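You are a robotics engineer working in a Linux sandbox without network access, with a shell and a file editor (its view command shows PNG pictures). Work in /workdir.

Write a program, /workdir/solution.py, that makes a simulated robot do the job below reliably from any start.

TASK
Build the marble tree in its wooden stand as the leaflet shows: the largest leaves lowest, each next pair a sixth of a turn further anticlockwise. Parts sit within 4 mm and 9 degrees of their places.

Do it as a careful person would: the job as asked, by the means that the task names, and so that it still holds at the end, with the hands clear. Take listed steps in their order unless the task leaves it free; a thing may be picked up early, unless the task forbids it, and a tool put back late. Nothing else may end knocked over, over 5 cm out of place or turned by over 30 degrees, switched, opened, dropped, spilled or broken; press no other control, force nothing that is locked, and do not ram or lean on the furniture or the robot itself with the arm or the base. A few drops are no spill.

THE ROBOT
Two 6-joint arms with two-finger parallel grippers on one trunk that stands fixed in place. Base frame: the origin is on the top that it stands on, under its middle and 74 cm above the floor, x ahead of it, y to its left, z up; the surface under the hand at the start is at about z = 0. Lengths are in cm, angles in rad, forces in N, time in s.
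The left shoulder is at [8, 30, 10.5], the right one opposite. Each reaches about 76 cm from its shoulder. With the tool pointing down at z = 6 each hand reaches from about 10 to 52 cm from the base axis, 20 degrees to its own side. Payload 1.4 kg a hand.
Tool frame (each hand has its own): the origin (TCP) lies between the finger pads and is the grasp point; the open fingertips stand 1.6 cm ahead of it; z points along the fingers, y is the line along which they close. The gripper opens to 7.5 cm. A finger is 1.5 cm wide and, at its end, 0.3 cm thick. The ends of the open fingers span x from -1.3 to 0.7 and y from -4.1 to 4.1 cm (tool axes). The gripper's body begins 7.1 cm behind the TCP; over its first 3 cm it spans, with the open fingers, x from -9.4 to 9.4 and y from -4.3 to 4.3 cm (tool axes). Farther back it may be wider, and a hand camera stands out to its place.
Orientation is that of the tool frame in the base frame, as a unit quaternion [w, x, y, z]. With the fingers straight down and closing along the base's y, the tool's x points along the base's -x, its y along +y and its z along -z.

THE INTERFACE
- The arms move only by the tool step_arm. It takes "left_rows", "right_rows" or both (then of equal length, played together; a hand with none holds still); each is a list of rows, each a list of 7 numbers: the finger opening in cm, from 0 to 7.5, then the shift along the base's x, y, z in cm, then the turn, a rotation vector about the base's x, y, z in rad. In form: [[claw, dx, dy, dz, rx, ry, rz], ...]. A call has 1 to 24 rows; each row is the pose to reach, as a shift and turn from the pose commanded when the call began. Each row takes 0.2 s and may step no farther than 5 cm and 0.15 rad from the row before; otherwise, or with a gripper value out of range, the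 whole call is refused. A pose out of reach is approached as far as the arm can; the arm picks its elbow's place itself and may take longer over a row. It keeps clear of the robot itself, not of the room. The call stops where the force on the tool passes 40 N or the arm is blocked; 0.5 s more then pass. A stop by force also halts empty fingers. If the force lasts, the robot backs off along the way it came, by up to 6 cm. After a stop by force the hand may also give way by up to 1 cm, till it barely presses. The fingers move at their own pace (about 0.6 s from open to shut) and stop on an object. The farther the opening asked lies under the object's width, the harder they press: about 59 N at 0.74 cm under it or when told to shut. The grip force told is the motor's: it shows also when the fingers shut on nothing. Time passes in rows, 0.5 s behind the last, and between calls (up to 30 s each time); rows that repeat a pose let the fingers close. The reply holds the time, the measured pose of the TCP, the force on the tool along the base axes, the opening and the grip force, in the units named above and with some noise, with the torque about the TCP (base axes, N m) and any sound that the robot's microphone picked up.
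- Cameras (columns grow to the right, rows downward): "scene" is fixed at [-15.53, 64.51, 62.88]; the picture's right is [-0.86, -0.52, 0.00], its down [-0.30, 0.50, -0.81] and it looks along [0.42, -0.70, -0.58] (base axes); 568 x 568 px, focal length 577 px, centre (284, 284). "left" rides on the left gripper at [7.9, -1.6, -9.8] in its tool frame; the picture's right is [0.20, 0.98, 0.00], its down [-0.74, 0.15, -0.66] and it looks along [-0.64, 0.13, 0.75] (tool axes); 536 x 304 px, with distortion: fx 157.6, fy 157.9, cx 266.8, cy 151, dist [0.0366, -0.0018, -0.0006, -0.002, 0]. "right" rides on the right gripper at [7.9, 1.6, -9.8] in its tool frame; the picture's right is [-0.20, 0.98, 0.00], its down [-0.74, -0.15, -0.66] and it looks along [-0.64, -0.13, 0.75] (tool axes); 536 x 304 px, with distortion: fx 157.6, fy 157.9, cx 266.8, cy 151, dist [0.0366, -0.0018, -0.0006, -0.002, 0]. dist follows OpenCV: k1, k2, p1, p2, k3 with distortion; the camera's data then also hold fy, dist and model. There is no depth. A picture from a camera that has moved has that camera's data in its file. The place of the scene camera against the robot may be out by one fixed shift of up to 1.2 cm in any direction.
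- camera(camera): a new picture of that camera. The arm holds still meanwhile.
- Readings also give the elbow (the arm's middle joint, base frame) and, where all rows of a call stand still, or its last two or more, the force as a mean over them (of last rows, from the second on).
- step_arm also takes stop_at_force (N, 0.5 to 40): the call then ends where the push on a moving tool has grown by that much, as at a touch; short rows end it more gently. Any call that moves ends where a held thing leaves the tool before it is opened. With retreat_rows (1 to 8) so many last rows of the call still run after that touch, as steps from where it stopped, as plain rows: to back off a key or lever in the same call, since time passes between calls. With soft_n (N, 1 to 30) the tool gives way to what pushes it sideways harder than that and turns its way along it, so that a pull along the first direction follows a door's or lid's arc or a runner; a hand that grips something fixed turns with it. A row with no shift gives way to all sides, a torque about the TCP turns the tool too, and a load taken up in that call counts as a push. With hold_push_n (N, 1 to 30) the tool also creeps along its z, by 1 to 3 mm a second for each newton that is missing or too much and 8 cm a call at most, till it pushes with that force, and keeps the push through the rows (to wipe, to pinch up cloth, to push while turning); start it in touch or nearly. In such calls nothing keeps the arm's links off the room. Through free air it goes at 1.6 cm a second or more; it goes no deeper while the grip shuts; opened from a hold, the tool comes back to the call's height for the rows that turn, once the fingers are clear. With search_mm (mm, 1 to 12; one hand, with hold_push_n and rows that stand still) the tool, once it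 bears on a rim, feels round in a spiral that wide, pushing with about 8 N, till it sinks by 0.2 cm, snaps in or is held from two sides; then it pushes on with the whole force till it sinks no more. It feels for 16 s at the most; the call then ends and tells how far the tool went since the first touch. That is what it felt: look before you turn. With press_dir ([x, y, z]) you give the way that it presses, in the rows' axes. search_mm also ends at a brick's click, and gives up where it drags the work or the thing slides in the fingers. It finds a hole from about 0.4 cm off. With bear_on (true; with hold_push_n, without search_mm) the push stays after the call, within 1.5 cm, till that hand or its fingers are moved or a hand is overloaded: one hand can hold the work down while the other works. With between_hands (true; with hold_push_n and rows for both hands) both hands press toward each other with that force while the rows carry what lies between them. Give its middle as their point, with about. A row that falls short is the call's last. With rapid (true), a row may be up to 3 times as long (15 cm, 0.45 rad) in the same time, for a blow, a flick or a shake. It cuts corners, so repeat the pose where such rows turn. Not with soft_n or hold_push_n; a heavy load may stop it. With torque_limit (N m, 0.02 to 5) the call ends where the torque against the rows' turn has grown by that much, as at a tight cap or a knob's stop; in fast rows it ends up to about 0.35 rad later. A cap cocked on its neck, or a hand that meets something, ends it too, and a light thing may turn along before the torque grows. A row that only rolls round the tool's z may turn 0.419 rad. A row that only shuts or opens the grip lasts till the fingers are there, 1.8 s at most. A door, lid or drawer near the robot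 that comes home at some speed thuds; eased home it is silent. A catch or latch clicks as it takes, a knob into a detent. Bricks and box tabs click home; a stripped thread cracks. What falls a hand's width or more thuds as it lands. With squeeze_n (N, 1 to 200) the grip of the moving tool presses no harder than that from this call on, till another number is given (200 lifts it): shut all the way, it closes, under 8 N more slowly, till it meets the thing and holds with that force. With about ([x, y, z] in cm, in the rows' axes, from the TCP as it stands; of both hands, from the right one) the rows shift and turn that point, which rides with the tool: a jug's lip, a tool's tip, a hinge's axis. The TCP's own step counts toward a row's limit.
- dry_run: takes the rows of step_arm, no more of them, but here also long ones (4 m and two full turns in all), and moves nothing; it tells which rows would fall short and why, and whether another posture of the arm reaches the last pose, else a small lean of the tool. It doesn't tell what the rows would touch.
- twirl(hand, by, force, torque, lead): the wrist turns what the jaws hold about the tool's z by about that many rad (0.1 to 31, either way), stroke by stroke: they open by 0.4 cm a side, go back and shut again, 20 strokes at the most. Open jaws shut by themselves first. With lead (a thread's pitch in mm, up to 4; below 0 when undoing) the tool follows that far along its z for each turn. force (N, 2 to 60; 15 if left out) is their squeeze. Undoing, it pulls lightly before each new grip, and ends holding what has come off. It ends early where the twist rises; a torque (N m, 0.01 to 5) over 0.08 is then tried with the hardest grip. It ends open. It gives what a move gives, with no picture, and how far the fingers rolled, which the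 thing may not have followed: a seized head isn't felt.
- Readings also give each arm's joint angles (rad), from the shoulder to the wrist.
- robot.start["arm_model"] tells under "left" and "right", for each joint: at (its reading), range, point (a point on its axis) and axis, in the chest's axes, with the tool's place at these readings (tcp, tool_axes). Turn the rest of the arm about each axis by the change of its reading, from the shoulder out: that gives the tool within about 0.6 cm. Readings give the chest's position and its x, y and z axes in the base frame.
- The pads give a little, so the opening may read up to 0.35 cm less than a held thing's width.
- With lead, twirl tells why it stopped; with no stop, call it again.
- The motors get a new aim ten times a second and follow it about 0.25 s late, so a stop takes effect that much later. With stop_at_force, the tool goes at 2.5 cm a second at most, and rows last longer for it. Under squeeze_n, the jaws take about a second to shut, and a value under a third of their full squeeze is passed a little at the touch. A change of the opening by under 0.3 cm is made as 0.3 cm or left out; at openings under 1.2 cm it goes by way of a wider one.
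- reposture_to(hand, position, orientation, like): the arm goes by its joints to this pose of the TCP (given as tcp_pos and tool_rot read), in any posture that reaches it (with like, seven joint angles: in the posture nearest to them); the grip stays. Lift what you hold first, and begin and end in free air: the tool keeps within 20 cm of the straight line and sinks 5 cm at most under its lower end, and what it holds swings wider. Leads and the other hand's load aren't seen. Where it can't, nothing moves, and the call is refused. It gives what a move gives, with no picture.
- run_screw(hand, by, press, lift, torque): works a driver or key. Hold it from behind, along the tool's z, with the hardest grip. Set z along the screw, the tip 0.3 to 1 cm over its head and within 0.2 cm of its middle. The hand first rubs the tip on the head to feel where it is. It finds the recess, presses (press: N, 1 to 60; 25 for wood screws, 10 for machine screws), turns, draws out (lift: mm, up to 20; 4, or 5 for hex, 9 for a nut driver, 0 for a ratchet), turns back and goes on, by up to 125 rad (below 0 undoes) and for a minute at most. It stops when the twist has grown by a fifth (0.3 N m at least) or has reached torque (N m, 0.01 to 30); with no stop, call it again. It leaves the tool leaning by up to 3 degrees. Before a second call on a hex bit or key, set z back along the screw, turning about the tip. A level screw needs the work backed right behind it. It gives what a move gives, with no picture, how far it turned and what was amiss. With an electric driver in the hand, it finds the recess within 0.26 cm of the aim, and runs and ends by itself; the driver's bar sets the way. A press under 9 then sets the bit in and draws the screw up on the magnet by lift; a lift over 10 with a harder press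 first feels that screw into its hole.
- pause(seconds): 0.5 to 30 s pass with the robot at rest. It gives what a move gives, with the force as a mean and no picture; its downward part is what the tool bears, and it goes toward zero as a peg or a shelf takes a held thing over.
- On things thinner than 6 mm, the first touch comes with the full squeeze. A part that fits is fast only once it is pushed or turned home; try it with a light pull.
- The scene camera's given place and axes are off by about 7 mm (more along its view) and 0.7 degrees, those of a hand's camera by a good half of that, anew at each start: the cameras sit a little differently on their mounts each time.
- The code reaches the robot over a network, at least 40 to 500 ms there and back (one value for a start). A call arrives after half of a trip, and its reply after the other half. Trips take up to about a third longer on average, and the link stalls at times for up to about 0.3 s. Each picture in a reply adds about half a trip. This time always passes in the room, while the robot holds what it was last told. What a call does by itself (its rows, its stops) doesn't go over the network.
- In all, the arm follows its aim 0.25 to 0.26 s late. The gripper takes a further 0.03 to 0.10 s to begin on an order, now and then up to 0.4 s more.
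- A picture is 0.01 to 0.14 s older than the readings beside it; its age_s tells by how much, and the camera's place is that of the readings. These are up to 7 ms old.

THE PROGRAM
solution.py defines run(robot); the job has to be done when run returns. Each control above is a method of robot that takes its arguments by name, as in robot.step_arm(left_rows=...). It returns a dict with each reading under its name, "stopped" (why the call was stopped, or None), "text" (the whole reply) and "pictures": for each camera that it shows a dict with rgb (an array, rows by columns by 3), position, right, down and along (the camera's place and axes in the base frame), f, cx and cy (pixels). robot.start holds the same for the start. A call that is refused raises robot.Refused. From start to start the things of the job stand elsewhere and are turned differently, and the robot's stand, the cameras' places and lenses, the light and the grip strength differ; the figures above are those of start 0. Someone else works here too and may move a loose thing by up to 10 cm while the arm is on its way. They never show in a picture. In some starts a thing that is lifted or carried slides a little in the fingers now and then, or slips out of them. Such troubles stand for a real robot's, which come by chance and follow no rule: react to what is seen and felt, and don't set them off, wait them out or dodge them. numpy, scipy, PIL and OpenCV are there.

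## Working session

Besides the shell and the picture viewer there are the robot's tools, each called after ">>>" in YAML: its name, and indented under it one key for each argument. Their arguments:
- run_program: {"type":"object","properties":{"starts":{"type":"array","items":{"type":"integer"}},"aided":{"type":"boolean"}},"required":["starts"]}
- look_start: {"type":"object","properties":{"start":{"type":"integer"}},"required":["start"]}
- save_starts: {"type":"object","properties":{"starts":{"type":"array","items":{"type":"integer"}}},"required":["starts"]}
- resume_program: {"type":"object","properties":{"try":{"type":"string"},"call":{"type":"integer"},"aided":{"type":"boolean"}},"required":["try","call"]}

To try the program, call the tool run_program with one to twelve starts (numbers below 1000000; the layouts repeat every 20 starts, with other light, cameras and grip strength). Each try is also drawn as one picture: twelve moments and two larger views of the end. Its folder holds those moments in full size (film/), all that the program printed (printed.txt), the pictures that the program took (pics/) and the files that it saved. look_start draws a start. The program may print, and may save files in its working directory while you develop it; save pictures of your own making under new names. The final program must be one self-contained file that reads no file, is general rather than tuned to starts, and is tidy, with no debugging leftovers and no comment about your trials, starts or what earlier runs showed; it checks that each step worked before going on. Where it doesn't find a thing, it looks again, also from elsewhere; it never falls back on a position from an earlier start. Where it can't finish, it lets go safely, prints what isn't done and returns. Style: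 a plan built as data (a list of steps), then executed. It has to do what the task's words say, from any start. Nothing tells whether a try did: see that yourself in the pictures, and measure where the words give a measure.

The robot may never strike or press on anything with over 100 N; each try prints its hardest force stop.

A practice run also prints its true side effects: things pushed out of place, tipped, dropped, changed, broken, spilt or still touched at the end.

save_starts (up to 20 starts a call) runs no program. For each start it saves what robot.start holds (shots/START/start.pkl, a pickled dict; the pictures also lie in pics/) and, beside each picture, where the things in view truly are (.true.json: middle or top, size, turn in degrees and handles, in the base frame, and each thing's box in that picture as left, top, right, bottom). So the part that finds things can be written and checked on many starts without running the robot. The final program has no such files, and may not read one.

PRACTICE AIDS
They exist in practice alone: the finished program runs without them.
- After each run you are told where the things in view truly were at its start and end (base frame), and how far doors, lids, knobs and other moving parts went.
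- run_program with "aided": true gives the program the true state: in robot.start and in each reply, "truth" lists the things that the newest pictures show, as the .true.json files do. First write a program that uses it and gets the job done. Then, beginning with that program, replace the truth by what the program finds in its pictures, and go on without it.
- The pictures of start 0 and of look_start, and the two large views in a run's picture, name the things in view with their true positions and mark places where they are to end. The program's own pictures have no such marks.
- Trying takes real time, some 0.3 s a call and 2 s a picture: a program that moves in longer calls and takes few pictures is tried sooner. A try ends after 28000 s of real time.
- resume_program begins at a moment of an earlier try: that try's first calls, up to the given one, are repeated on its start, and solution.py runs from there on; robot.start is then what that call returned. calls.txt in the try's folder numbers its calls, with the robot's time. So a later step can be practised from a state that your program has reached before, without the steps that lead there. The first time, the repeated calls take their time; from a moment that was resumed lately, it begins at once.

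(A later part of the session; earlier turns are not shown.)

```bash
cd /workdir; cat src/h_plan.py; cat tools/hooks.py
```

```text
# ---------------------------------------------------------------- planning grips and ways

MAST = np.array([(3, 0, z, 7) for z in range(0, 50, 6)], float)
LEAFLET_CORNER, LEAFLET_NORMAL = np.array([42.0, 10, 0]), np.array([-0.81, 0, 0.59])
ASIDE, CLUTTER = 5.1, 9.5  # That far beside the outermost parts, other things that tall may stand.
TILTS = np.array([25, 33, 16, 40, 8, 0, -8, -16, -24]) * DEG
OVER_PICK, OVER_PEG = 6.0, 3.0  # How high a way ends over a grip, and a carried part over a peg.
RANDOM = np.random.default_rng(0)

# A grip: the tool's pose in the part's axes. Only a true one takes a part onto the tree.
Grip = namedtuple("Grip", "cost tool width opening true")
Pick = namedtuple("Pick", "cost room grip")
Move = namedtuple("Move", "cost arm grip goals number goal")


def like_turns(kind):
    """The turns after which a part looks the same."""
    return np.arange(0, 359 * DEG, kind.symmetry)


def rough_turns(kind):
    """The turns after which a part looks the same but for its peg and socket."""
    return like_turns(kind) if kind.colour in LEAVES else ALL_ROUND


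def grips_of(kind):
    grips = []
    for (rank, tilt), heading in product(enumerate(TILTS), kind.headings):
        level = kind.level + (FINGER_BACK - FINGER_SECTIONS[-1][1]) * max(0, -np.sin(tilt))
        tool = about(2, heading) @ aimed((-0.45, 0, level), 0, tilt) @ shift(-FINGER_BACK, 0, -FINGER_END)
        cost = 0.3 * rank + 0.4 * (kind.colour in LEAVES) * np.cos(heading) ** 2
        grips.append(Grip(cost, tool, kind.width, kind.opening, True))
    for (rank, (x, z, width)), pitch, depth in product(enumerate(kind.holds), np.arange(0, 360, 5) * DEG, (0.5, 0.1)):
        tool = shift(x, 0, z) @ about(1, pitch) @ shift(z=depth - FINGER_END)
        cost = 4 + 0.5 * rank - 2 * depth
        grips += [Grip(cost, about(2, turn) @ tool, width, width + 1.3, False) for turn in rough_turns(kind)]
    return grips


GRIPS = {kind.name: grips_of(kind) for kind in (TRUNK, BUD, *LEAF.values())}


def lowest(shape, places):
    return (places[..., 2, :3] @ shape.points[::3].T).min(-1) + places[..., 2, 3]


def headroom(tools, openings, levels):
    """How far the gripper, in each of these poses, stays over a level and, but for its tips, over the trays' rims."""
    x, y, z, radii, sides = Arm.BALLS.T
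    heights = tools[:, 2] @ [x, y, z, np.ones_like(z)] + np.outer(tools[:, 2, 1] * openings, sides) - radii
    return (heights - np.maximum(np.reshape(levels, (-1, 1)), np.where(z < -1.5, TRAY_RIM, 0))).min(1)


class Room:
    """What an arm has to keep clear of."""

    def __init__(self, bench, arm, alone=False, target=None, sinks=0.0):
        self.arm, self.sides, clouds = arm, bench.sides + [-ASIDE, ASIDE], [np.full((1, 3), -99.0)]
        self.floor = -0.3 if alone else 1.5  # On its way a hand also clears parts that are not where it thinks.
        for part in bench.parts:
            if part.in_the_way and part is not arm.held:
                points = part.shape.points
                walls = (points[:, 2] > WING_PLATE) & (np.hypot(*points[:, :2].T) > HUB + 0.3)
                clouds.append(apply(part.pose(), points[walls] if part is target else points[::2]))
        self.points, other = cKDTree(np.vstack(clouds)), bench.other(arm)
        balls = np.vstack(other.balls(other.true_angles(), other.width)) + [0, 0, 0, 0.5]
        self.balls = MAST if alone else np.vstack([MAST, balls, balls - [0, 0, sinks, 0]])

    def gap(self, angles, opening, load=None):
        """The least distance of the arm, and of balls that ride with its tool, from everything."""
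        gripper, links = self.arm.balls(angles, opening)
        itself = min((cdist(gripper[:, :3], links[:8, :3]) - gripper[:, 3:] - links[:8, 3]).min() + 2,
                     3 * self.arm.leeway(angles))
        if load is not None:
            tool = self.arm.kinematics.chain(angles)[-1]
            gripper = np.vstack([gripper, np.c_[apply(tool, load), np.zeros(len(load))]])
        _, y, z, radii = gripper.T
        aside = (np.maximum(np.minimum(y - self.sides[0], self.sides[1] - y), z - CLUTTER) - radii).min()
        balls = np.vstack([gripper, links])
        centres = balls[:, :3]
        distances = [self.points.query(centres, distance_upper_bound=10)[0], centres[:, 2] - self.floor,
                     (cdist(centres, self.balls[:, :3]) - self.balls[:, 3]).min(1),
                     np.maximum((centres - LEAFLET_CORNER) @ LEAFLET_NORMAL, centres[:, 1] - LEAFLET_CORNER[1])]
        return min(itself, aside, (np.min(distances, 0) - balls[:, 3]).min())

    def gap_at(self, tool, opening, load=None):
        angles = self.arm.kinematics.angles(tool)
        return -1.0 if angles is None else self.gap(angles, opening, load)

    def tightness(self, tool, opening, rise, load=None):
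        """The cost of coming down to a pose where there is little room; infinite where there is none."""
        gaps = []
        for z in (0, 2.5, 1.2, rise - 1.5, rise):
            gaps.append(self.gap_at(shift(z=z) @ tool, opening, load if z > 2 else None))
            if gaps[-1] < 0.12:
                return np.inf
        return 3 * max(0, 0.8 - min(gaps)) + 3 * max(0, 1.5 - gaps[1]) + 3 * abs(tool[2, 1])

    def route(self, goal, opening):
        """Stations of a free way to a pose; the last one is that pose."""
        arm, kinematics = self.arm, self.arm.kinematics
        first, last = arm.true_angles(), kinematics.angles(goal)
        if last is None:
            raise Trouble("the place is out of reach")
        load = apply(arm.held.local(), arm.held.shape.points[::5]) if arm.held else None
        ends = [(kinematics.chain(angles)[-1], self.gap(angles, opening, load)) for angles in (first, last)]

        def length(*stations):
            return np.linalg.norm(np.diff(stations, axis=0) * [3, 3, 2.5, 2, 1.5, 0.7], axis=1).sum()

        def free(postures, margin):
            for angles in RANDOM.permutation(postures):
                tool = kinematics.chain(angles)[-1]
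                needed = min(margin, *(gap - 0.2 + 0.2 * apart(tool, end)[0] for end, gap in ends))
                if self.gap(angles, opening, load) < needed or kinematics.margin(angles) < 0:
                    return False
            return True

        def extended(ways, via, margin):
            """One of these ways led on to the via, or None."""
            for way in ways[:1] + sorted(ways[1:], key=lambda way: length(way[-1], via))[:2]:
                if free(kinematics.steps(way[-1], via, 1.5, 0.1), margin):
                    ways.append(way + [via])
                    return ways[-1]
            return None

        for margin, count in ((3.5, 150), (2.2, 400), (1.4, 800)):
            outward, inward = [[first]], [[last]]
            if extended(outward, last, margin):
                return [goal]
            shares = np.clip(RANDOM.uniform(-0.3, 1.3, (count, 1)), 0, 1)
            vias = first + shares * (last - first) + RANDOM.normal(size=(count, 6)) * [0.25, 0.3, 0.3, 0.3, 0.15, 0.15]
            for via in sorted(vias, key=lambda via: length(first, via, last)):
                if kinematics.margin(via) > 0.15 and free([via], margin):
                    there, back = extended(outward, via, margin), extended(inward, via, margin)
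                    if there and back:
                        return [kinematics.chain(angles)[-1] for angles in there[1:] + back[-2:0:-1]] + [goal]
        raise Trouble("there is no free way")


class Goals:
    """Poses, with their costs, at which a part may be let go: from that high above, or that much too high."""

    def __init__(self, kind, options, rise=OVER_PICK, drop=0.0, on_tree=False):
        self.costs = np.array([cost for cost, _ in options])
        self.places = np.reshape([place for _, place in options], (-1, 4, 4))
        self.levels, self.rise, self.drop, self.on_tree = lowest(kind.shape, self.places), rise, drop, on_tree

    def best(self, picks):
        """The handiest move from one of these picks to one of the goals; None if there is none."""
        best, limit = None, np.inf
        for start, room, grip in picks:
            if start >= limit or self.on_tree and not grip.true:
                continue
            lifts = np.maximum(0.1 - headroom(self.places @ grip.tool, grip.opening, self.levels), 0)
            costs, moves = start + self.costs + lifts / (self.drop + 0.01), []
            for number in np.flatnonzero((lifts <= self.drop) & (costs < limit)):
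                goal = shift(z=lifts[number]) @ self.places[number]
                moves.append(Move(costs[number] + room.arm.effort(goal @ grip.tool, self.rise),
                                  room.arm, grip, self, number, goal))
            for move in sorted(moves, key=lambda move: move.cost):
                if move.cost < limit:
                    cost = move.cost + room.tightness(move.goal @ grip.tool, grip.opening, self.rise)
                    if cost < limit:
                        best, limit = move._replace(cost=cost), cost
        return best


def picks_for(bench, arms, part, place, rough):
    """The ways to take a part from a place, the handiest first; with rough grips or by true ones only."""
    grips = [grip for grip in GRIPS[part.kind.name] if rough or grip.true]
    tools = place @ [grip.tool for grip in grips]
    clear = headroom(tools, np.array([grip.opening for grip in grips]), lowest(part.shape, place)) > 0.1
    picks = []
    for arm in arms:
        room = Room(bench, arm, alone=True, target=part)
        for number in np.flatnonzero(clear & (tools[:, 2, 2] < -0.55) & (np.abs(tools[:, 2, 1]) < 0.6)):
            grip, tool = grips[number], tools[number]
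            cost = grip.cost + 0.5 * arm.effort(tool, OVER_PICK)
            if cost < np.inf:
                cost += room.tightness(tool, grip.opening, OVER_PICK, apply(inv(grip.tool), part.shape.points[::5]))
                picks.append(Pick(cost, room, grip))
    return sorted((pick for pick in picks if pick.cost < np.inf), key=lambda pick: pick.cost)


def pick_in_hand(bench, arm):
    return [Pick(0.0, Room(bench, arm, alone=True), arm.grip._replace(tool=inv(arm.held.local())))]


def free_spots(bench, kind, clearances):
    """Points of the bare table, with their costs, at which a hand has room from several sides."""
    rooms, spots = [Room(bench, arm, alone=True) for arm in bench.arms], []
    reach = np.min([np.abs(np.linalg.norm(GRID - arm.kinematics.base[:2], axis=2) - 27) for arm in bench.arms], 0)
    within_sides = (bench.sides[0] < GRID[..., 1]) & (GRID[..., 1] < bench.sides[1])
    merits = np.where(within_sides & (clearances > 2.5), np.minimum(clearances, kind.shape.reach + 3) - 0.25 * reach, -np.inf)
    while len(spots) < 6 and merits.max() > -np.inf:
        cell = np.unravel_index(merits.argmax(), merits.shape)
        tools = [aimed([*GRID[cell], 4], heading, TILTS[0]) for heading in ALL_ROUND]
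        sides = sum(room.arm.effort(tool, 4) < 5 and room.gap_at(tool, 4) > 1.5 for room, tool in product(rooms, tools))
        if sides > 3:
            spots.append((0.05 * reach[cell] + 6 / sides, np.r_[GRID[cell], 0]))
        merits[np.linalg.norm(GRID - GRID[cell], axis=2) < (7 if sides > 3 else 3)] = -np.inf
    return spots


def free_places(bench, kind, *leans):
    """Poses, with their costs, for a part that leans that far on the bare table; the best first."""
    clearances, places = bench.clearances(), []
    for (cost, spot), lean in product(free_spots(bench, kind, clearances), leans):
        for heading in ALL_ROUND[::2] if lean or kind.colour in LEAVES else [0.0]:
            place = resting(kind.shape, spot, heading, lean)
            clearance = clearances[tuple(cells_of(apply(place, kind.shape.points)).T)].min()
            if clearance > 1:
                places.append((cost + 0.4 * max(0, 3.5 - clearance), place))
    return sorted(places, key=lambda option: option[0])


def viewpoints(room, target, bearings, distances, elevations, opening):
    """Poses from which an arm's camera sees a point well, the best first. Bearings come with their costs."""
    arm, options = room.arm, []
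    mount = arm.camera.local()
    probes = target + 1.6 * np.vstack([np.eye(3), -np.eye(3)])
    fingers = [(finger.shape, shift(y=-sign * opening / 2)) for finger, sign in zip(arm.fingers, (1, -1))]
    for elevation, tilt, turn in product(elevations, (20, 35, 50, 65, 80, 95), (-50, -35, -18, 0, 18, 35, 50)):
        sight = np.array([np.cos(elevation * DEG), 0, -np.sin(elevation * DEG)])
        level = aimed(np.zeros(3), turn * DEG, tilt * DEG)
        x, y, z = sight @ (level @ mount)[:3, :3]
        if abs(x) > 1.0 * z or not -0.6 * z < y < 0.35 * z:
            continue
        for (bearing, cost), distance in product(bearings, distances):
            tool = upright(target, bearing) @ shift(*(-distance * sight - apply(level, mount[:3, 3]))) @ level
            cost += distance / 6 + abs(elevation - elevations[0]) / 40 + 0.25 * arm.effort(tool) + 0.5 * (x / z) ** 2
            if cost < np.inf:
                options.append((cost, tool))
    for _, tool in sorted(options, key=lambda option: option[0]):
        local = apply(inv(tool), probes)
        if (not any(shape.hides(apply(back, mount[:3, 3]), apply(back, local), swell=0.3).any() for shape, back in fingers)
                and room.gap_at(tool, opening) > 2.6):
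            yield tool


# ======== development hooks (never in the final file)
import pickle, time, traceback
np.set_printoptions(precision=2, suppress=True, linewidth=200)
_D = dict(calls=[], truth={}, snaps=[], reply=None, t0=time.time(), pics=[], limit=None, b=None, n=0)
_print, _log = print, []
def print(*a, **k):
    _log.append(' '.join(map(str, a)))
    if _log[-1].startswith(('CRASH', 'Not', 'Done')): _print(*a)
def _kind(n): return {'tree stand': 'stand', 'pink bud': 'bud'}.get(n, n)
class _Robot:
    def __init__(s, r): s.r, s.start = r, r.start; s.Refused = r.Refused
    def step_arm(s, **k):
        _D['n'] += 1; _D['reply'] = r = s.r.step_arm(**k)
        h = [x for x in k if x.endswith('rows')][0]; _D['calls'].append((_D['n'], k, {a: b for a, b in r.items() if a not in ('pictures', 'truth')}))
        if r['stopped']: print('   STOP', _D['n'], r['stopped'], [r[h[:-4] + x] for x in ('tcp_pos', 'force')])
        if 'out of reach' in r['text']: print('   SHORT', _D['n'], r['text'][r['text'].index('out of reach'):][:160].replace(chr(10), ' '))
        return r
    def dry_run(s, **k):
        _D['n'] += 1; r = s.r.dry_run(**k); r = r if isinstance(r, dict) else {'text': r}
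        if 'short' in r['text']: print('   DRY', _D['n'], r['text'][:200])
        return r
    def camera(s, camera):
        _D['n'] += 1; r = s.r.camera(camera=camera); _D['pics'].append((camera, dict(r['pictures'][camera], reply={a: b for a, b in r.items() if a.startswith(camera)}), r.get('truth') or [])); return r
def _frames(b): return [f for a in b.arms for f in (a.hand, a.camera, *a.fingers)] + b.parts
def _snap(b):
    F = _frames(b)
    return dict(est=b.estimate.save(), frames=[(None if f.parent is None else F.index(f.parent), f.base.copy(), f.basis.copy(), getattr(f, 'found', 0), getattr(f, 'in_the_way', 0)) for f in F],
                tree=[b.parts.index(p) for p in b.tree], arms=[(a.angles, a.width, a.held and b.parts.index(a.held), a.gains) for a in b.arms])
def _true(p, truth):
    T = [t for t in truth if _kind(t['name']) == p.kind.name]
    if not T: return None
    h = p.shape.points[:, 2].max() / 2; c = apply(p.pose(), h * UP)
    t = min(T, key=lambda t: np.linalg.norm(c - t['centre']))
    if p.kind is TRUNK and np.linalg.norm(c - t['centre']) > 2.5: return None
    return np.r_[c - t['centre'], wrap(yaw_of(p.pose()) - t['yaw'] * DEG, p.kind.symmetry) / DEG, lean_of(p.pose()) / DEG, t['tilt']]
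_observe = Bench.observe
def _obs(self, *arms):
    snap = _snap(self); _D['pics'] = []; t = time.process_time()
    s = _observe(self, *arms); truth = [t for _, _, T in _D['pics'] for t in T]
    snap.update(pics=_D['pics'], n=_D['n']); _D['snaps'].append(snap); _D['last'] = truth
    out = f"  look#{len(_D['snaps'])-1} call{_D['n']} {''.join(a.side[0] for a in arms)} "
    out += ' '.join(f"{p.kind.name[:3]}{'' if p.found else '?'}{v.confirmed/v.expected:.2f}" for p, v in s.items() if p.kind and v.expected > 25)
    p = _D.get('part')
    if p is not None and p.found and len(arms) == 2:
        out += ' |' + ' '.join('%d/%d' % self.sighting(q, [v]) for v in self.views for q in ([p], self.tree[-2:]))
        e1, e0 = _true(p, truth), _true(_D['b'].host(), truth)
        if e1 is not None and e0 is not None: out += f"\n      REL {e1[:4]-e0[:4]} lean {e1[4:]} host {e0[3:]}"
    elif p is not None and p.found: out += f"\n      ABS {_true(p, truth)}"
    else: out += '\n      ' + ' '.join(f"{q.kind.name[:3]}{e[:4]}" for q in self.parts if q.found for e in [_true(q, truth)] if e is not None)
    print(out); return s
Bench.observe = _obs
_ft = Bench.find_turn
def _f(self, part, *a):
    s = _ft(self, part, *a); print('    turn', part.kind.name, round(s[14:17].mean()-np.r_[s[:8],s[23:]].max()), _true(part, _D['last'])); return s
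Bench.find_turn = _f
_miss = Arm.miss
def _m(self, frame, goal):
    m = _miss(self, frame, goal); who = traceback.extract_stack(limit=2)[0].name; r = _D['reply']
    print(f"    {who} call{_D['n']} miss {m[:3]} {m[3:]/DEG} lead {self.lead[:3]} F {r[self.side+'_force']} w {self.width}"); return m
Arm.miss = _m
_grasp, _take = Builder.grasp, Builder.take
def _tl(t): return f"(tilt {np.arcsin(t[2,0])/-DEG:.0f} side {np.arcsin(t[2,1])/DEG:.0f} head {np.arctan2(-t[0,1], t[1,1])/DEG:.0f})"
def _t(self, p, m):
    _D['part'] = p
    print(f"  move {m.arm.side} cost {m.cost:.2f} {'true' if m.grip.true else 'rough'} w{m.grip.width:.1f} at {p.pose()[:3,3]} lean {lean_of(p.pose())/DEG:.0f} {_tl(p.pose() @ m.grip.tool)} to {m.goal[:3,3]} lean {lean_of(m.goal)/DEG:.0f} {_tl(m.goal @ m.grip.tool)} cpu {time.process_time():.0f}"); return _take(self, p, m)
Builder.take = _t
_rec = Bench.recognise
def _r(self, view, part):
    _D['part'] = part; t = time.process_time(); P = _rec(self, view, part); _D['snaps'][-1]['sought'] = self.parts.index(part)
    known = [apply(q.pose(), q.shape.middle) for q in self.parts if q.found and q.kind is part.kind and q is not part]
    T = [t_ for t_ in _D['last'] if _kind(t_['name']) == part.kind.name and all(np.linalg.norm(k - t_['centre']) > 1.2 for k in known)]
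    print('    RECOG', None if P is None else f"{apply(P, part.shape.middle)} lean {lean_of(P)/DEG:.0f} yaw {np.arctan2(P[1,0],P[0,0])/DEG:.0f}", 'true', [(t_['centre'], t_['tilt'], t_['yaw']) for t_ in T if t_['tilt'] or part.kind is not TRUNK or P is None or np.linalg.norm(P[:3, 3] - t_['centre']) < 4][:2], f'{time.process_time()-t:.1f}s'); return P
Bench.recognise = _r
_put_on, _R = Builder.put_on, np.random.default_rng()
def _po(self, arm, turn):
    part, drops = arm.held, _D.get('drops', {}); n = len(self.bench.tree)
    if drops.get(n, 0) <= 0: return _put_on(self, arm, turn)
    drops[n] -= 1; self.rest(self.bench.other(arm))
    end = shift(z=self.seat_levels()[1] + OVER_PEG) @ self.seat(turn) @ inv(part.local())
    for _ in range(60):
        tool = between(arm.hand.pose(), end, 1 - abs(_R.normal() * 0.35)); tool[:3, 3] += _R.normal(size=3) * [1.5, 1.5, 0]; tool[2, 3] = max(tool[2, 3], end[2, 3] + 1); tool[:3, :3] = rot(_R.normal(size=3) * [.45, .45, 0]) @ tool[:3, :3]
        if arm.effort(tool) < 9 and Room(self.bench, arm).gap_at(tool, 4, apply(part.local(), part.shape.points)) > 1.8: break
    else: tool = end
    self.travel(arm, tool); arm.held = None; part.lose(); arm.follow([shift(*(end[:3, 3] - tool[:3, 3]) * .1) @ arm.command], arm.grip.opening + 1)
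    raise Trouble(f'dev drop at {part.pose()[:3, 3]}')
Builder.put_on = _po
def _drop(self, step):
    b = self.bench; arm = b.holder(); part = arm.held; self.rest(b.other(arm)); m = self.tree_goals(step).best(pick_in_hand(b, arm))
    end = shift(z=self.seat_levels()[1] + OVER_PEG) @ m.goal @ inv(part.local()); K = arm.kinematics
    ends = [arm.angles] + [K.angles(arm.reading_for(s)) for s in Room(b, arm).route(end, 4)]
    path = [K.chain(q)[-1] for a, c in zip(ends, ends[1:]) for q in K.steps(a, c, 1.5, 0.06)]
    cut = _R.choice([i for i, p in enumerate(path) if i > 0 and np.hypot(*(p - path[-1])[:2, 3]) < 10]); self.resting.discard(arm)
    arm.follow(path[:cut][::-2][::-1]); arm.held = None; part.lose(); arm.follow(path[cut:cut + 3], arm.grip.opening + 1)
    print(f'Trouble: DROP {part.kind.name} r {b.from_stand(part.pose()[:3, 3]):.1f} z {part.pose()[2, 3]:.1f}'); return part
_loose = Bench.loose
Bench.loose = lambda self: [p for p in _loose(self) if not getattr(p, 'gone', 0)]
def _test(self, step):
    def got():
        for _ in range(4):
            try:
                if not (self.bench.holder() and self.bench.holder().grip.true): self.put_back(); self.fetch(step)
                return True
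            except Trouble as t: print(f'Trouble: {t}')
    if not got(): return
    for rep in range(_D['reps']):
        part = _drop(self, step)
        if not got(): part.gone = True; print('Trouble: LOST'); break
        print('Trouble: RECOVERED')
        if not self.bench.holder(): return
    self.put_back()
_perform = Builder.perform
def _p(self, step):
    _D['b'] = self; print(f"== {step.name} call{_D['n']} t={(_D['reply'] or {}).get('time')} real={time.time()-_D['t0']:.0f}")
    return _perform(self, step)
Builder.perform = _p
_run = run
def run(robot):
    global PLAN
    PLAN = ([PLAN[i] for i in _D['limit']] if isinstance(_D['limit'], tuple) else PLAN[:-1][:_D['limit']]) + PLAN[-1:]
    if 'tests' in _D: PLAN = PLAN[:-1] + [Step('test ' + k.name, _test, k) for k in _D['tests']] + PLAN[-1:]
    try: _run(_Robot(robot))
    except Exception: print('CRASH', traceback.format_exc().strip().split(chr(10))[-1]); print(' ' + traceback.format_exc())
    finally: pickle.dump(_D['calls'], open('calls.pkl', 'wb')); pickle.dump(_D['snaps'], open('snaps.pkl', 'wb')); open('debug.txt', 'w').write('\n'.join(_log) + '\n')
```

```bash
cd /workdir; for d in runs/030*; do echo "# $d"; grep -E "DROP|RECOVERED|LOST|Trouble|STOP|CRASH" $d/debug.txt | sed -E 's/ +/ /g; s/Trouble: //' | cut -c1-110 | uniq -c | sed -E 's/^ +1 //; s/^ +//'; done
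```

```text
# runs/030_start2
DROP trunk piece r 3.2 z 13.9
RECOVERED
DROP trunk piece r 0.8 z 14.4
4 no hand can take the trunk piece
LOST
DROP yellow leaf pair r 6.4 z 16.6
4 no hand can take the yellow leaf pair
LOST
DROP trunk piece r 1.2 z 13.6
RECOVERED
DROP trunk piece r 8.5 z 16.2
RECOVERED
STOP 456 stopped in row 6 (left hand): the held thing left the tool; the commanded pose is now the measured o
the part has slipped out of the fingers
DROP orange leaf pair r 1.0 z 14.4
RECOVERED
DROP orange leaf pair r 9.9 z 15.2
4 no hand can take the orange leaf pair
LOST
DROP bud r 7.3 z 16.2
4 no hand can take the bud
LOST
DROP trunk piece r 9.9 z 12.0
the trunk piece is not where it was seen
RECOVERED
DROP trunk piece r 1.9 z 15.6
no hand can take the trunk piece
the trunk piece was not found
2 no hand can take the trunk piece
LOST
# runs/030_start5
DROP trunk piece r 5.3 z 14.3
4 no hand can take the trunk piece
LOST
DROP yellow leaf pair r 2.5 z 15.3
RECOVERED
DROP yellow leaf pair r 0.5 z 15.0
RECOVERED
DROP trunk piece r 0.9 z 13.4
the trunk piece is not where it was seen
the fingers shut to 0.00 cm on the trunk piece
2 no hand can take the trunk piece
LOST
DROP orange leaf pair r 8.5 z 17.5
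RECOVERED
DROP orange leaf pair r 2.4 z 14.4
3 the orange leaf pair is not where it was seen
RECOVERED
DROP bud r 2.2 z 15.5
RECOVERED
DROP bud r 4.3 z 13.9
the fingers shut to 2.69 cm on the bud
RECOVERED
the trunk piece has been moved
DROP trunk piece r 5.3 z 20.1
2 the trunk piece is not where it was seen
2 the arm fell short
LOST
# runs/030_start8
DROP trunk piece r 5.8 z 13.7
RECOVERED
DROP trunk piece r 0.2 z 15.9
the fingers shut to 0.00 cm on the trunk piece
the trunk piece is not where it was seen
RECOVERED
DROP yellow leaf pair r 2.9 z 14.5
4 no hand can take the yellow leaf pair
LOST
DROP trunk piece r 2.4 z 14.2
the trunk piece is out of that hand's reach
3 no hand can take the trunk piece
LOST
DROP orange leaf pair r 5.2 z 14.1
RECOVERED
DROP orange leaf pair r 8.8 z 18.9
4 no hand can take the orange leaf pair
LOST
DROP bud r 3.6 z 15.5
RECOVERED
DROP bud r 9.2 z 14.3
RECOVERED
DROP trunk piece r 3.0 z 13.8
RECOVERED
DROP trunk piece r 8.7 z 10.3
the trunk piece is not where it was seen
3 no hand can take the trunk piece
LOST
```

```bash
cd /workdir; cat src/f_arm.py; wc -l src/*
```

```text
# ---------------------------------------------------------------- moving an arm

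# An arm's faults: the six joints' offsets, its foot's lean, four joints' sag, and its foot's place.
ARM_DOUBT = [0.008] * 3 + [0.045] * 3 + [0.012] * 2 + [0.006] * 3 + [0.012] + [0.35, 0.4, 0.2]
POSTURE_DOUBT = spread(0.12, 0.12, 0.25, 0.25)  # What is left, and differs from posture to posture.
APPROACH = [(0, 1, 2.5), (0, 1, 2.5), (0, 0.5, 2), (0, 0, 1.5), (0, 0, 1), (0, 0, 0.5), (0, 0, 0)]
LEAD_LIMIT = spread(2, 2, 5, 5)
WIDE_OPEN = 7.5
# The robot stops a hand when one of these balls (x, y, z, radius) meets the axis of the arm's own foot.
GUARD, FOOT_HEIGHT = np.array([(9.24, 1.56, -9.23, 7.56), (0, 5.6, -4.84, 7.19), (0, -5.6, -4.84, 7.19)]), 9.3


class Trouble(Exception):
    """Something went otherwise than planned; the step may be tried again."""


def gripper_balls():
    """Balls (x, y, z, radius) that cover the shut gripper, and how they move along y as it opens."""
    levels, fronts, thicknesses, _ = np.transpose(FINGER_SECTIONS)
    balls = []
    for z, side in product((1.5, 1.0, 0.4, -0.4, -1.3, -2.4, -3.8), (1, -1)):
        front, radius = np.interp(z, levels, fronts), np.interp(z, levels, thicknesses) / 2
        count = 2 + int((FINGER_BACK - front) / max(2 * radius, 0.8))
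        balls += [(x, side * radius, z, radius, side / 2)
                  for x in np.linspace(front + radius, FINGER_BACK - radius, count)]
    balls += [(x, y, -7.2, 2.7, 0) for x, y in product((-8, -4.5, -1), (-3, 0, 3))]
    balls += [(x, y, -10.3, 3.0, 0) for x, y in product((3.5, 7.6), (-1.8, 1.8))]
    balls += [(-4.4, 0, z, 4.0, 0) for z in (-11.5, -15)]
    return np.array(balls)


class Arm:
    """One arm: what it is told, what it reads, and where its hand, camera and fingers truly are."""
    BALLS = gripper_balls()

    def __init__(self, robot, side, estimate):
        start, picture = robot.start, robot.start["pictures"][side]
        self.robot, self.side, self.estimate = robot, side, estimate
        self.kinematics = Kinematics(start["arm_model"][side], np.array(start["chest position"]))
        self.angles = self.kinematics.read(start[f"{side}_joint angles"])
        self.hand = Frame(estimate, None, np.eye(4), np.r_[ARM_DOUBT, POSTURE_DOUBT])
        self.fingers = [Part(estimate, finger_shape(sign), "dark") for sign in (1, -1)]
        for finger in self.fingers:
            finger.put(np.eye(4), spread(0.03, 0.03, 0.1, 0.1), self.hand)
        self.take_in(start)
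        self.command, self.opening = self.hand.base, min(self.width, WIDE_OPEN)
        self.held = self.grip = None
        self.lead = np.array([0, 0, -0.4, 0, 0, 0])  # How far the command has to lie beyond the goal.
        self.camera = Frame(estimate, self.hand, inv(self.hand.base) @ camera_pose(picture), spread(0.3, 0.3, 0.4, 0.4))
        self.gains = white_balance(picture)
        estimate.fit([View(picture, self.camera, self.gains)], self.fingers)

    def kept(self, angles):
        """The share of the posture's own error that still holds in another posture."""
        return np.exp(-(np.linalg.norm(angles - self.angles) / 0.6) ** 1.5)

    def take_in(self, reply):
        angles = self.kinematics.read(reply[f"{self.side}_joint angles"])
        keep = self.kept(angles)
        self.estimate.fade(self.hand.index[-6:], keep, POSTURE_DOUBT * np.sqrt(1 - keep ** 2))
        axes = Rotation.from_quat(np.roll(reply[f"{self.side}_tool_rot"], -1)).as_matrix()
        self.hand.base, self.hand.basis = pose(axes, reply[f"{self.side}_tcp_pos"]), self.kinematics.errors(angles)
        self.angles, self.width = angles, reply[f"{self.side}_grip_width"]
        for finger, sign in zip(self.fingers, (1, -1)):
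            finger.base = shift(y=sign * self.width / 2)

    def look(self):
        picture = self.robot.camera(camera=self.side)["pictures"][self.side]
        self.hand.base = camera_pose(picture) @ inv(self.camera.base)  # An arm at rest creeps.
        return View(picture, self.camera, self.gains)

    def true_angles(self):
        angles = self.kinematics.angles(self.hand.pose())
        return self.angles if angles is None else angles

    def reading_for(self, tool):
        """What the arm will read when its tool truly has that pose."""
        reading = tool @ inv(self.hand.pose()) @ self.hand.base
        for _ in range(2):
            angles = self.kinematics.angles(reading)
            if angles is None:
                raise Trouble("the place is out of reach")
            errors = self.estimate.mean[self.hand.index]
            errors[-6:] *= self.kept(angles)
            reading = tool @ inv(twisted(self.kinematics.errors(angles) @ errors))
        return reading

    def balls(self, angles, opening):
        """Balls that cover the gripper, and balls that cover the links."""
        *joints, tool = self.kinematics.chain(angles)
        centres = self.BALLS[:, :3] + opening * self.BALLS[:, 4:] * [0, 1, 0]
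        corners = np.array([frame[:3, 3] for frame in joints[1:5]])
        links = np.vstack([np.linspace(a, b, count) for a, b, count in zip(corners, corners[1:], (8, 8, 3))])
        return np.c_[apply(tool, centres), self.BALLS[:, 3]], np.c_[links, np.full(len(links), 4.2)]

    def leeway(self, angles):
        """How far the hand stays from where the robot would stop it near the arm's own foot."""
        tool = self.kinematics.chain(angles)[-1]
        if np.hypot(*(tool[:3, 3] - self.kinematics.base)[:2]) > 28:
            return 10.0
        tool = tool @ inv(twisted(self.kinematics.errors(angles) @ self.estimate.mean[self.hand.index]))
        centres = apply(tool, GUARD[:, :3] * [1, 1 if self.side == "right" else -1, 1]) - self.kinematics.base
        centres[:, 2] = np.maximum(centres[:, 2] - FOOT_HEIGHT, 0)
        return (np.linalg.norm(centres, axis=1) - GUARD[:, 3]).min()

    def effort(self, tool, rise=0.0):
        """How awkward that pose is, and the same one raised; infinite if either is out of reach."""
        margin, postures = np.inf, [self.kinematics.angles(shift(z=z) @ tool) for z in ((rise, 0) if rise else (0,))]
        for angles in postures:
            margin = min(margin, self.kinematics.margin(angles))
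            if margin > 0.1:
                leeway = self.leeway(angles)
                margin = min(margin, 0.12 * leeway if leeway < 4 else 1)
        return 0.1 / margin + 2 * angles[4] ** 2 + 0.5 * angles[5] ** 2 if margin > 0.1 else np.inf

    def rows(self, poses):
        return {f"{self.side}_rows": [np.r_[self.opening, p[:3, 3] - self.command[:3, 3],
                                            rotvec(p[:3, :3] @ self.command[:3, :3].T)].tolist() for p in poses]}

    def may_go(self, poses):
        """Whether the robot would let the hand pass through these poses."""
        return "fall short" not in self.robot.dry_run(**self.rows(poses))["text"]

    def follow(self, poses, opening=None):
        """Command these poses one after the other, with more between them where they lie far apart."""
        self.opening = self.opening if opening is None else opening
        path = []
        for a, b in zip([self.command] + poses, poses):
            count = max(1, int(np.ceil(max(np.divide(apart(a, b), (4.5, 0.14))))))
            path += [between(a, b, (k + 1) / count) for k in range(count)]
        while path:
            chunk, path = path[:24], path[24:]
            reply = self.robot.step_arm(**self.rows(chunk))
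            self.take_in(reply)
            fell_short = "out of reach" in reply["text"]
            self.command = self.hand.base if reply["stopped"] or fell_short else chunk[-1]
            if self.held and self.width < 0.5 * self.held.kind.width:
                self.held.lose()
                self.held = None
                raise Trouble("the part has slipped out of the fingers")
            if reply["stopped"] or fell_short:
                raise Trouble(reply["stopped"] or "the arm fell short")

    def set_fingers(self, opening):
        self.follow([self.command] * 2, opening)

    def radial_axes(self):
        return rot(UP * self.angles[0])

    def aim_for(self, frame, goal):
        """The command that brings the hand, or the part in it, down to that pose."""
        reading, axes = self.reading_for(goal @ inv(frame.pose()) @ self.hand.pose()), self.radial_axes()
        return pose(rot(axes @ self.lead[3:]) @ reading[:3, :3], reading[:3, 3] + axes @ self.lead[:3])

    def miss(self, frame, goal):
        place, axes = frame.pose(), self.radial_axes()
        return np.r_[(place[:3, 3] - goal[:3, 3]) @ axes, rotvec(place[:3, :3] @ goal[:3, :3].T) @ axes]

    def settle(self, frame, goal, tolerance, tries):
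        """Come to rest at a pose. Friction lets only the same approach end alike, so it is repeated, better aimed."""
        for _ in range(tries):
            aim = self.aim_for(frame, goal)
            self.follow([shift(*self.radial_axes() @ offset) @ aim for offset in APPROACH])
            miss = self.miss(frame, goal)
            gains = np.where(np.abs(miss) > spread(0.15, 0.15, 1, 1), 1, [0.5, 0.5, 0.5, 0, 0, 0])
            self.lead = np.clip(self.lead - gains * miss, -LEAD_LIMIT, LEAD_LIMIT)
            if within(miss, tolerance):
                return

    def glide(self, frame, goals):
        self.follow([self.aim_for(frame, goal) for goal in goals])

    def rise(self, height, opening=None):
        """Go straight up, as far as that is in reach."""
        steps = [shift(z=z) @ self.hand.pose() for z in np.arange(1, height + 1.01)]
        self.follow([self.reading_for(step) for step in steps if self.effort(step) < np.inf], opening)

    def swing(self, stations, opening=None):
        """Go by way of these true poses, with the joints turning evenly from each to the next."""
        ends = [self.angles] + [self.kinematics.angles(self.reading_for(station)) for station in stations]
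        path = []
        for a, b in zip(ends, ends[1:]):
            leg = [self.kinematics.chain(angles)[-1] for angles in self.kinematics.steps(a, b, 3.5, 0.12)]
            path += leg + leg[-1:]
        self.follow(path, opening)


def within(miss, tolerance):
    """Whether a miss is small: sideways under the tolerance, and in height and angle to match."""
    return (np.hypot(*miss[:2]) < tolerance and abs(miss[2]) < 1.5 * tolerance
            and np.abs(miss[3:]).max() < 22 * DEG * tolerance)
   29 src/a2_const.py
   85 src/a_geom.py
  131 src/b_shape.py
  188 src/c_view.py
  213 src/d_filter.py
   88 src/e_kin.py
  193 src/f_arm.py
  251 src/g_bench.py
  241 src/h_plan.py
  489 src/i_build.py
 1908 total
```

```bash
cd /workdir; grep -n "DROP" runs/030_start5/debug.txt | tail -3; awk '/DROP bud r 4.3/{f=1} f' runs/030_start5/debug.txt | grep -vE "settle|^      (ABS|REL)" | sed -E 's/ +/ /g; s/\[ /[/g' | cut -c1-200 | head -90; ls runs/030_start5 runs/030_start5/film | head -40
```

```text
857:Trouble: DROP bud r 2.2 z 15.5
888:Trouble: DROP bud r 4.3 z 13.9
982:Trouble: DROP trunk piece r 5.3 z 20.1
Trouble: DROP bud r 4.3 z 13.9
 look#235 call848 r sta0.26 pur0.18 blu0.22 gre0.03 tru0.03
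 sta[-0.55 1.13 -0.02 13.24] pur[-0.56 0.41 -0.74 12.02] blu[-0.46 -0.48 -0.54 9.64] gre[-0.44 -1.29 -0.44 10.51] yel[-0.28 0.2 -0.03 -0.45] ora[-0.34 0.2 -0.01 -0.35] red[-0.29 0.17 0.01 0.15] tru[-0
 RECOG [27.71 -20.3 2.81] lean 120 yaw -148 true [([28.0, -20.5, 2.8], 111, 16.0)] 1.4s
 look#236 call850 r sta0.44 pur0.04 blu0.03 gre0.06 yel0.23 ora0.41 bud1.00 tru0.08 tru0.94
 RECOG [27.77 -20.22 2.72] lean 110 yaw -164 true [([28.0, -20.5, 2.8], 111, 16.0)] 0.8s
 move right cost 14.22 rough w3.3 at [26.66 -21.85 3.46] lean 109 (tilt 16 side -1 head 56) to [38. -28.22 1.37] lean 82 (tilt 43 side 0 head -90) cpu 438
 look#237 call852 r sta0.39 pur0.08 blu0.10 gre0.06 yel0.72 ora0.57 bud1.00 tru0.03 tru0.02 tru0.73
 look#238 call855 r sta0.38 pur0.19 blu0.36 gre0.79 bud0.83 tru0.16 tru0.02 tru0.78 tru0.15
 grasp call857 miss [0.06 -0.09 0.72] [0.1 -0.34 -0.04] lead [-0.12 0.09 -0.35] F [0.3, -0.6, 9.5] w 4.56
 grasp call858 miss [0.07 -0.09 0.7 ] [0.1 -0.34 -0.04] lead [-0.12 0.09 -0.35] F [-0.7, -1.8, 12.6] w 4.56
 grasp call859 miss [0.07 -0.1 0.69] [0.11 -0.47 0.04] lead [-0.12 0.09 -0.35] F [0.1, -0.7, 14.9] w 4.56
Trouble: the fingers shut to 2.69 cm on the bud
 look#239 call865 r sta0.35 pur0.09 blu0.16 gre0.15 yel0.97 tru0.03 tru0.16
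 sta[-0.55 1.12 -0.02 13.22] pur[-0.56 1.01 -0.04 14.02] blu[-0.56 1.02 -0.04 7.64] gre[-0.54 1. -0.04 15.5 ] yel[-0.28 0.19 -0.02 -0.46] ora[-0.33 0.22 -0.01 -0.39] red[-0.29 0.16 0.01 0.14] tru[-0.5
 RECOG [27.77 -20.22 2.65] lean 110 yaw -106 true [([28.0, -20.5, 2.8], 111, -6.0)] 1.1s
 look#240 call867 r sta0.34 pur0.14 blu0.00 gre0.15 yel0.92 ora0.82 bud0.95 tru0.26 tru0.78
 RECOG [27.72 -20.21 2.76] lean 110 yaw -77 true [([28.0, -20.5, 2.8], 111, -6.0)] 0.9s
 move right cost 14.65 rough w3.3 at [26.79 -21.9 3.46] lean 110 (tilt 15 side 3 head 60) to [38. -28.22 1.37] lean 82 (tilt 43 side 0 head -90) cpu 445
 look#241 call869 r sta0.46 pur0.19 blu0.04 gre0.35 ora0.97 bud1.00 tru0.03 tru0.00 tru0.83
 look#242 call871 r sta0.40 pur0.13 blu0.16 gre0.62 bud0.92 tru0.02 tru0.79
 grasp call873 miss [0.04 0.06 0.52] [0.64 -0.26 -0.13] lead [-0.11 0.04 -0.32] F [0.5, -1.3, 6.8] w 4.59
 grasp call874 miss [0.05 0.06 0.48] [0.88 -0.33 -0.12] lead [-0.11 0.04 -0.32] F [0.7, -1.9, 9.4] w 4.59
 grasp call875 miss [0.06 0.06 0.42] [1.01 -0.3 -0.2 ] lead [-0.11 0.04 -0.32] F [1.2, -2.5, 13.0] w 4.59
 look#243 call886 r 
 sta[-5.96 4.02 -0.02 -12.81] pur[-5.97 4.01 -0.04 47.01] blu[-6.07 4.02 -0.04 46.63] gre[-6.05 3.91 -0.04 48.5 ] yel[-0.29 0.2 -0.02 -0.46] ora[-0.33 0.24 -0.01 -0.23] red[-0.29 0.17 0.01 0.14] tru[-
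 RECOG [38.51 -29.98 1.54] lean 85 yaw -79 true [([38.8, -30.2, 1.6], 83, 149.0)] 0.5s
 look#244 call888 r bud1.00
 RECOG [38.42 -29.98 1.62] lean 80 yaw -89 true [([38.8, -30.2, 1.6], 83, 149.0)] 0.5s
 move right cost 5.44 rough w3.3 at [38.35 -27.97 1.41] lean 84 (tilt -24 side 0 head -88) to [38.86 -37.25 0.43] lean 18 (tilt 42 side 0 head -0) cpu 449
 look#245 call890 r sta0.16 pur0.16 bud1.00 tru0.00 tru0.91
 look#246 call892 r sta0.11 pur0.05 bud0.99 tru0.00 tru0.86
 grasp call894 miss [-0.01 -0.04 0.03] [0.23 -0.44 0.05] lead [-0.23 -0.04 -0.4 ] F [0.0, -0.4, 0.7] w 4.62
 look#247 call904 r bud0.91
 RECOG [38.59 -37.08 1.91] lean 2 yaw -0 true [([38.7, -37.4, 2.1], 0, -167.0)] 0.5s
 look#248 call906 r bud0.85
 RECOG [38.71 -36.95 1.51] lean 140 yaw -122 true [([38.7, -37.4, 2.1], 0, -167.0)] 0.5s
 look#249 call908 r bud0.49
 RECOG [38.42 -37.25 1.98] lean 1 yaw -0 true [([38.7, -37.4, 2.1], 0, -167.0)] 0.4s
 look#250 call911 r bud0.93
 RECOG [38.54 -37.23 1.87] lean 2 yaw -0 true [([38.7, -37.4, 2.1], 0, -167.0)] 0.5s
 move right cost 0.37 true w3.3 at [38.39 -37.17 -0.03] lean 1 (tilt 24 side 1 head -1) to [24.25 -13.5 9.38] lean 0 (tilt 25 side -0 head 36) cpu 454
 look#251 call913 r bud0.88
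 look#252 call915 r bud0.99
 grasp call917 miss [0.06 0.05 0.02] [0.37 -0.34 -0.24] lead [-0.14 0.02 -0.42] F [0.1, 0.2, 0.1] w 4.96
Trouble: RECOVERED
== test trunk piece call924 t=2125.7 real=3275
 move right cost 3.81 true w1.2 at [16.22 -34.02 0.39] lean 0 (tilt -16 side 0 head 20) to [17.92 -40.36 0.4 ] lean 0 (tilt -16 side 0 head -16) cpu 457
 look#253 call926 r sta0.39 pur0.00 blu0.00 gre0.04 tru0.00 tru0.10 tru0.00 tru0.00 tru0.98
 turn trunk piece 3 [-0.38 0.36 -0.06 1. 0.16 0. ]
 look#254 call928 r sta0.27 pur0.00 blu0.00 gre0.03 tru0.00 tru0.05 tru0.00 tru0.49 tru0.00 tru0.98
 turn trunk piece 4 [-0.29 0.25 -0.05 -0.2 0.13 0. ]
Trouble: the trunk piece has been moved
 move right cost 0.89 true w1.2 at [22.8 -33.95 0.4 ] lean 0 (tilt 25 side 0 head 26) to [24.25 -13.5 9.38] lean 0 (tilt 25 side 0 head 66) cpu 459
 look#255 call930 r sta0.22 pur0.05 blu0.11 gre0.01 tru0.04 tru0.04 tru0.00 tru0.33 tru0.00 tru1.00
 turn trunk piece 20 [-0.28 0.28 -0.04 -0.15 0.32 0. ]
 look#256 call932 r sta0.28 pur0.04 blu0.10 gre0.05 tru0.00 tru0.05 tru0.20 tru0.41 tru0.14 tru1.00
 turn trunk piece 43 [-0.27 0.28 -0.05 -0.6 0.3 0. ]
 grasp call935 miss [0.09 -0.02 -0.06] [0.18 -0.19 -0.12] lead [-0.14 0.1 -0.32] F [-0.3, -0.7, 0.2] w 3.03
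Trouble: DROP trunk piece r 5.3 z 20.1
 look#257 call941 r sta0.07 pur0.00 blu0.00 gre0.03 bud0.99 tru0.16
 sta[-5.97 4.01 -0.02 -12.81] pur[-5.98 4. -0.04 47.01] blu[-6.08 4.01 -0.04 46.63] gre[-6.06 3.9 -0.04 48.5 ] yel[-0.3 0.18 -0.02 -0.46] ora[-0.34 0.23 -0.01 -0.23] red[-0.3 0.16 0.01 0.14] bud[-0.12
 RECOG [45.59 -10.78 0.87] lean 108 yaw -180 true [([25.9, -12.9, 2.4], 108, 36.0)] 1.7s
 look#258 call943 r sta0.21 pur0.00 blu0.08 gre0.00 yel0.92 ora0.90 bud1.00
 sta[-5.96 4.02 -0.02 -12.82] pur[-5.97 4.01 -0.04 41.01] blu[-5.97 4.02 -0.04 37.63] gre[-5.95 4.01 -0.04 36.49] yel[-0.28 0.2 -0.03 -0.47] ora[-0.32 0.22 -0.01 -0.23] red[-0.29 0.17 0. 0.13] bud[-0.
 RECOG None true [([5.5, 9.1, 1.9], 0, -49.0), ([30.2, -17.5, 3.4], 0, -68.0)] 1.3s
 look#259 call945 r sta0.00 pur0.00 blu0.52
 sta[-5.96 4.02 -0.02 -12.82] pur[-5.97 4.01 -0.04 41.01] blu[-5.97 4.02 -0.04 37.63] gre[-5.95 4.01 -0.04 36.49] yel[-0.28 0.2 -0.03 -0.47] ora[-0.32 0.22 -0.01 -0.23] red[-0.29 0.17 0.01 0.13] bud[-
 RECOG [35.31 -16.75 2.7 ] lean 2 yaw -118 true [([35.5, -16.5, 3.1], 0, -119.0), ([25.9, -12.9, 2.4], 108, 36.0)] 2.0s
 look#260 call948 l pur0.20 blu0.28 tru0.69
 RECOG [35.2 -16.45 2.97] lean 1 yaw -119 true [([35.5, -16.5, 3.1], 0, -119.0), ([25.9, -12.9, 2.4], 108, 36.0)] 2.1s
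 move right cost 0.74 true w1.2 at [35.21 -16.49 1.06] lean 1 (tilt 25 side 1 head 32) to [24.25 -13.49 9.38] lean 0 (tilt 25 side 0 head 66) cpu 471
 look#261 call951 r blu0.03 gre0.00 yel0.84 bud1.00
 sta[-5.95 4.02 -0.02 -12.82] pur[-5.97 4.01 -0.04 41.01] blu[-5.97 4.02 -0.04 37.64] gre[-5.95 4.01 -0.04 36.49] yel[-0.28 0.19 -0.02 -0.46] ora[-0.32 0.21 -0. -0.22] red[-0.29 0.17 0.01 0.13] bud[-0
Trouble: the trunk piece is not where it was seen
 look#262 call953 r blu0.00 gre0.00 yel0.93 bud1.00
 sta[-5.96 4.02 -0.02 -12.81] pur[-6.07 4.01 -0.14 44.02] blu[-6.37 4.02 -0.14 41.64] gre[-6.85 3.91 -0.14 40.5 ] yel[-0.28 0.2 -0.02 -0.46] ora[-0.32 0.21 -0. -0.22] red[-0.29 0.17 0.01 0.14] bud[-0.
 RECOG None true [([5.5, 9.1, 1.9], 0, -49.0), ([30.3, -17.5, 3.5], 4, -70.0)] 0.8s
 look#263 call955 r sta0.07 pur0.00 blu0.00 gre0.00 yel0.96 bud1.00
 sta[-5.96 4.02 -0.02 -12.81] pur[-5.97 4.01 -0.04 45.02] blu[-5.97 4.02 -0.04 45.64] gre[-5.95 4.01 -0.04 46.5 ] yel[-0.28 0.2 -0.02 -0.46] ora[-0.33 0.21 -0. -0.22] red[-0.29 0.17 0.01 0.14] bud[-0.
 RECOG [26.37 -2.51 2.75] lean 106 yaw -155 true [([25.9, -12.9, 2.4], 108, 36.0)] 2.0s
 look#264 call957 r blu0.11 gre0.00
 sta[-5.96 4.02 -0.02 -12.81] pur[-5.97 4.01 -0.04 45.02] blu[-5.97 4.02 -0.04 45.64] gre[-5.95 4.01 -0.04 46.5 ] yel[-0.28 0.2 -0.02 -0.46] ora[-0.33 0.21 -0. -0.22] red[-0.29 0.17 0.01 0.14] bud[-0.
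 RECOG [35.57 -16.29 2.43] lean 3 yaw -60 true [([35.5, -16.5, 3.1], 0, -119.0), ([25.9, -12.9, 2.4], 108, 36.0)] 1.3s
 look#265 call960 l pur0.00 blu0.10 tru0.62
 RECOG None true [([5.5, 9.1, 1.9], 0, -49.0), ([30.2, -17.5, 3.4], 0, -71.0)] 1.6s
 look#266 call962 l blu0.07 tru0.68
 RECOG [35.24 -16.2 2.91] lean 1 yaw -62 true [([35.5, -16.5, 3.1], 0, -119.0), ([25.9, -12.9, 2.4], 108, 36.0)] 1.9s
 move right cost 1.02 true w1.2 at [35.25 -16.2 1. ] lean 1 (tilt 25 side 1 head 30) to [24.25 -13.49 9.38] lean 0 (tilt 25 side 0 head 66) cpu 483
 look#267 call965 r blu0.03 gre0.00 yel0.87 bud1.00
runs/030_start5:
calls.pkl
calls.txt
debug.txt
film
film.png
pics
printed.txt
snaps.pkl
solution.py

runs/030_start5/film:
00_0s.png
01_48s.png
02_127s.png
03_204s.png
04_323s.png
05_510s.png
06_811s.png
07_1003s.png
08_1241s.png
09_1531s.png
10_1991s.png
11_2354s.png
```

```bash
cd /workdir; for s in 2 5 8; do echo "# $s"; grep -E "^      sta|Trouble|  move|grasp call" runs/030_start$s/debug.txt | sed -E 's/ +/ /g; s/\[ /[/g; s/ pur.*//; s/ lead.*F/ F/; s/ to \[.*//' | awk '/^ sta/{split($0,a,/[][ ]+/); d=(a[3]-x)^2+(a[4]-y)^2; if (d>0.3 || (a[6]-w)^2>9) {print "...."; for(i=(n>5?n-5:1);i<=n;i++) print b[i]; print "   ==> " $0}; x=a[3];y=a[4];w=a[6]; n=0; next} {b[++n]=$0}' | cut -c1-150; done; tail -5 runs/030_start5/printed.txt | cut -c1-400
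```

```text
# 2
....
   ==>  sta[0.78 0.14 -0.05 -25. ]
....
   ==>  sta[0.05 0.27 -0.05 0.91]
....
 grasp call162 miss [0.04 0.02 -0.03] [-0.18 -0.44 -0.06] F [-0.3, 0.2, 0.5] w 3.01
 move left cost 0.52 true w2.8 at [38.47 27.67 0.42] lean 1 (tilt 24 side 0 head -23)
 grasp call206 miss [0.02 -0.1 -0. ] [-0.04 -0.53 -0.14] F [-0.1, -0.5, 0.9] w 3.77
 move right cost 0.37 true w1.2 at [30.77 -32.49 0.39] lean 0 (tilt 25 side -0 head -21)
 grasp call234 miss [0.16 0.02 -0.07] [-0.38 -0.49 -0.13] F [0.7, 1.4, 0.0] w 2.99
Trouble: DROP trunk piece r 3.2 z 13.9
   ==>  sta[-0.1 -0.32 -0.03 0.3 ]
# 5
....
   ==>  sta[0.3 -0.05 -0.05 23.01]
....
   ==>  sta[-0.13 -0.06 -0.04 0.02]
....
 move right cost 12.11 rough w1.2 at [27.35 -20.7 2.73] lean 120 (tilt -10 side 13 head 19)
 grasp call460 miss [-0.39 0.88 0.59] [2.9 1.52 0.8 ] F [-2.7, 0.7, 12.1] w 4.01
 grasp call461 miss [-0.38 0.88 0.57] [2.91 1.4 0.78] F [-3.4, 0.9, 16.4] w 4.01
 grasp call462 miss [-0.38 0.9 0.53] [2.95 1.48 0.44] F [-4.6, -1.6, 17.6] w 3.98
Trouble: the fingers shut to 0.00 cm on the trunk piece
   ==>  sta[-0.57 1.15 -0.03 13.35]
....
 move right cost 14.65 rough w3.3 at [26.79 -21.9 3.46] lean 110 (tilt 15 side 3 head 60)
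 grasp call873 miss [0.04 0.06 0.52] [0.64 -0.26 -0.13] F [0.5, -1.3, 6.8] w 4.59
 grasp call874 miss [0.05 0.06 0.48] [0.88 -0.33 -0.12] F [0.7, -1.9, 9.4] w 4.59
 grasp call875 miss [0.06 0.06 0.42] [1.01 -0.3 -0.2 ] F [1.2, -2.5, 13.0] w 4.59
   ==>  sta[-5.96 4.02 -0.02 -12.81]
# 8
....
   ==>  sta[-0.29 0.27 -0.05 -29.02]
....
   ==>  sta[0.34 0.22 -0.05 -29.03]
....
   ==>  sta[0.37 0.19 -0.05 0.77]
....
 grasp call159 miss [-0. -0. 0.02] [0.13 -0.57 0.04] F [0.5, 0.7, 0.3] w 3.01
 move left cost 0.98 true w2.8 at [39.33 25.49 0.44] lean 0 (tilt 33 side 0 head -27)
 grasp call207 miss [0.1 -0.01 0.11] [-0.32 -0.32 -0.37] F [-0.6, 0.7, 0.0] w 3.75
 move right cost 0.58 true w1.2 at [31.04 -30.38 0.41] lean 1 (tilt 24 side 0 head 17)
 grasp call241 miss [0.1 -0.03 -0.04] [0.01 -0.3 0.08] F [-0.5, 0.0, 0.8] w 3.01
Trouble: DROP trunk piece r 5.8 z 13.7
   ==>  sta[-0.47 -2.05 -0.03 -0.2 ]
Done: the marble tree is built.
```

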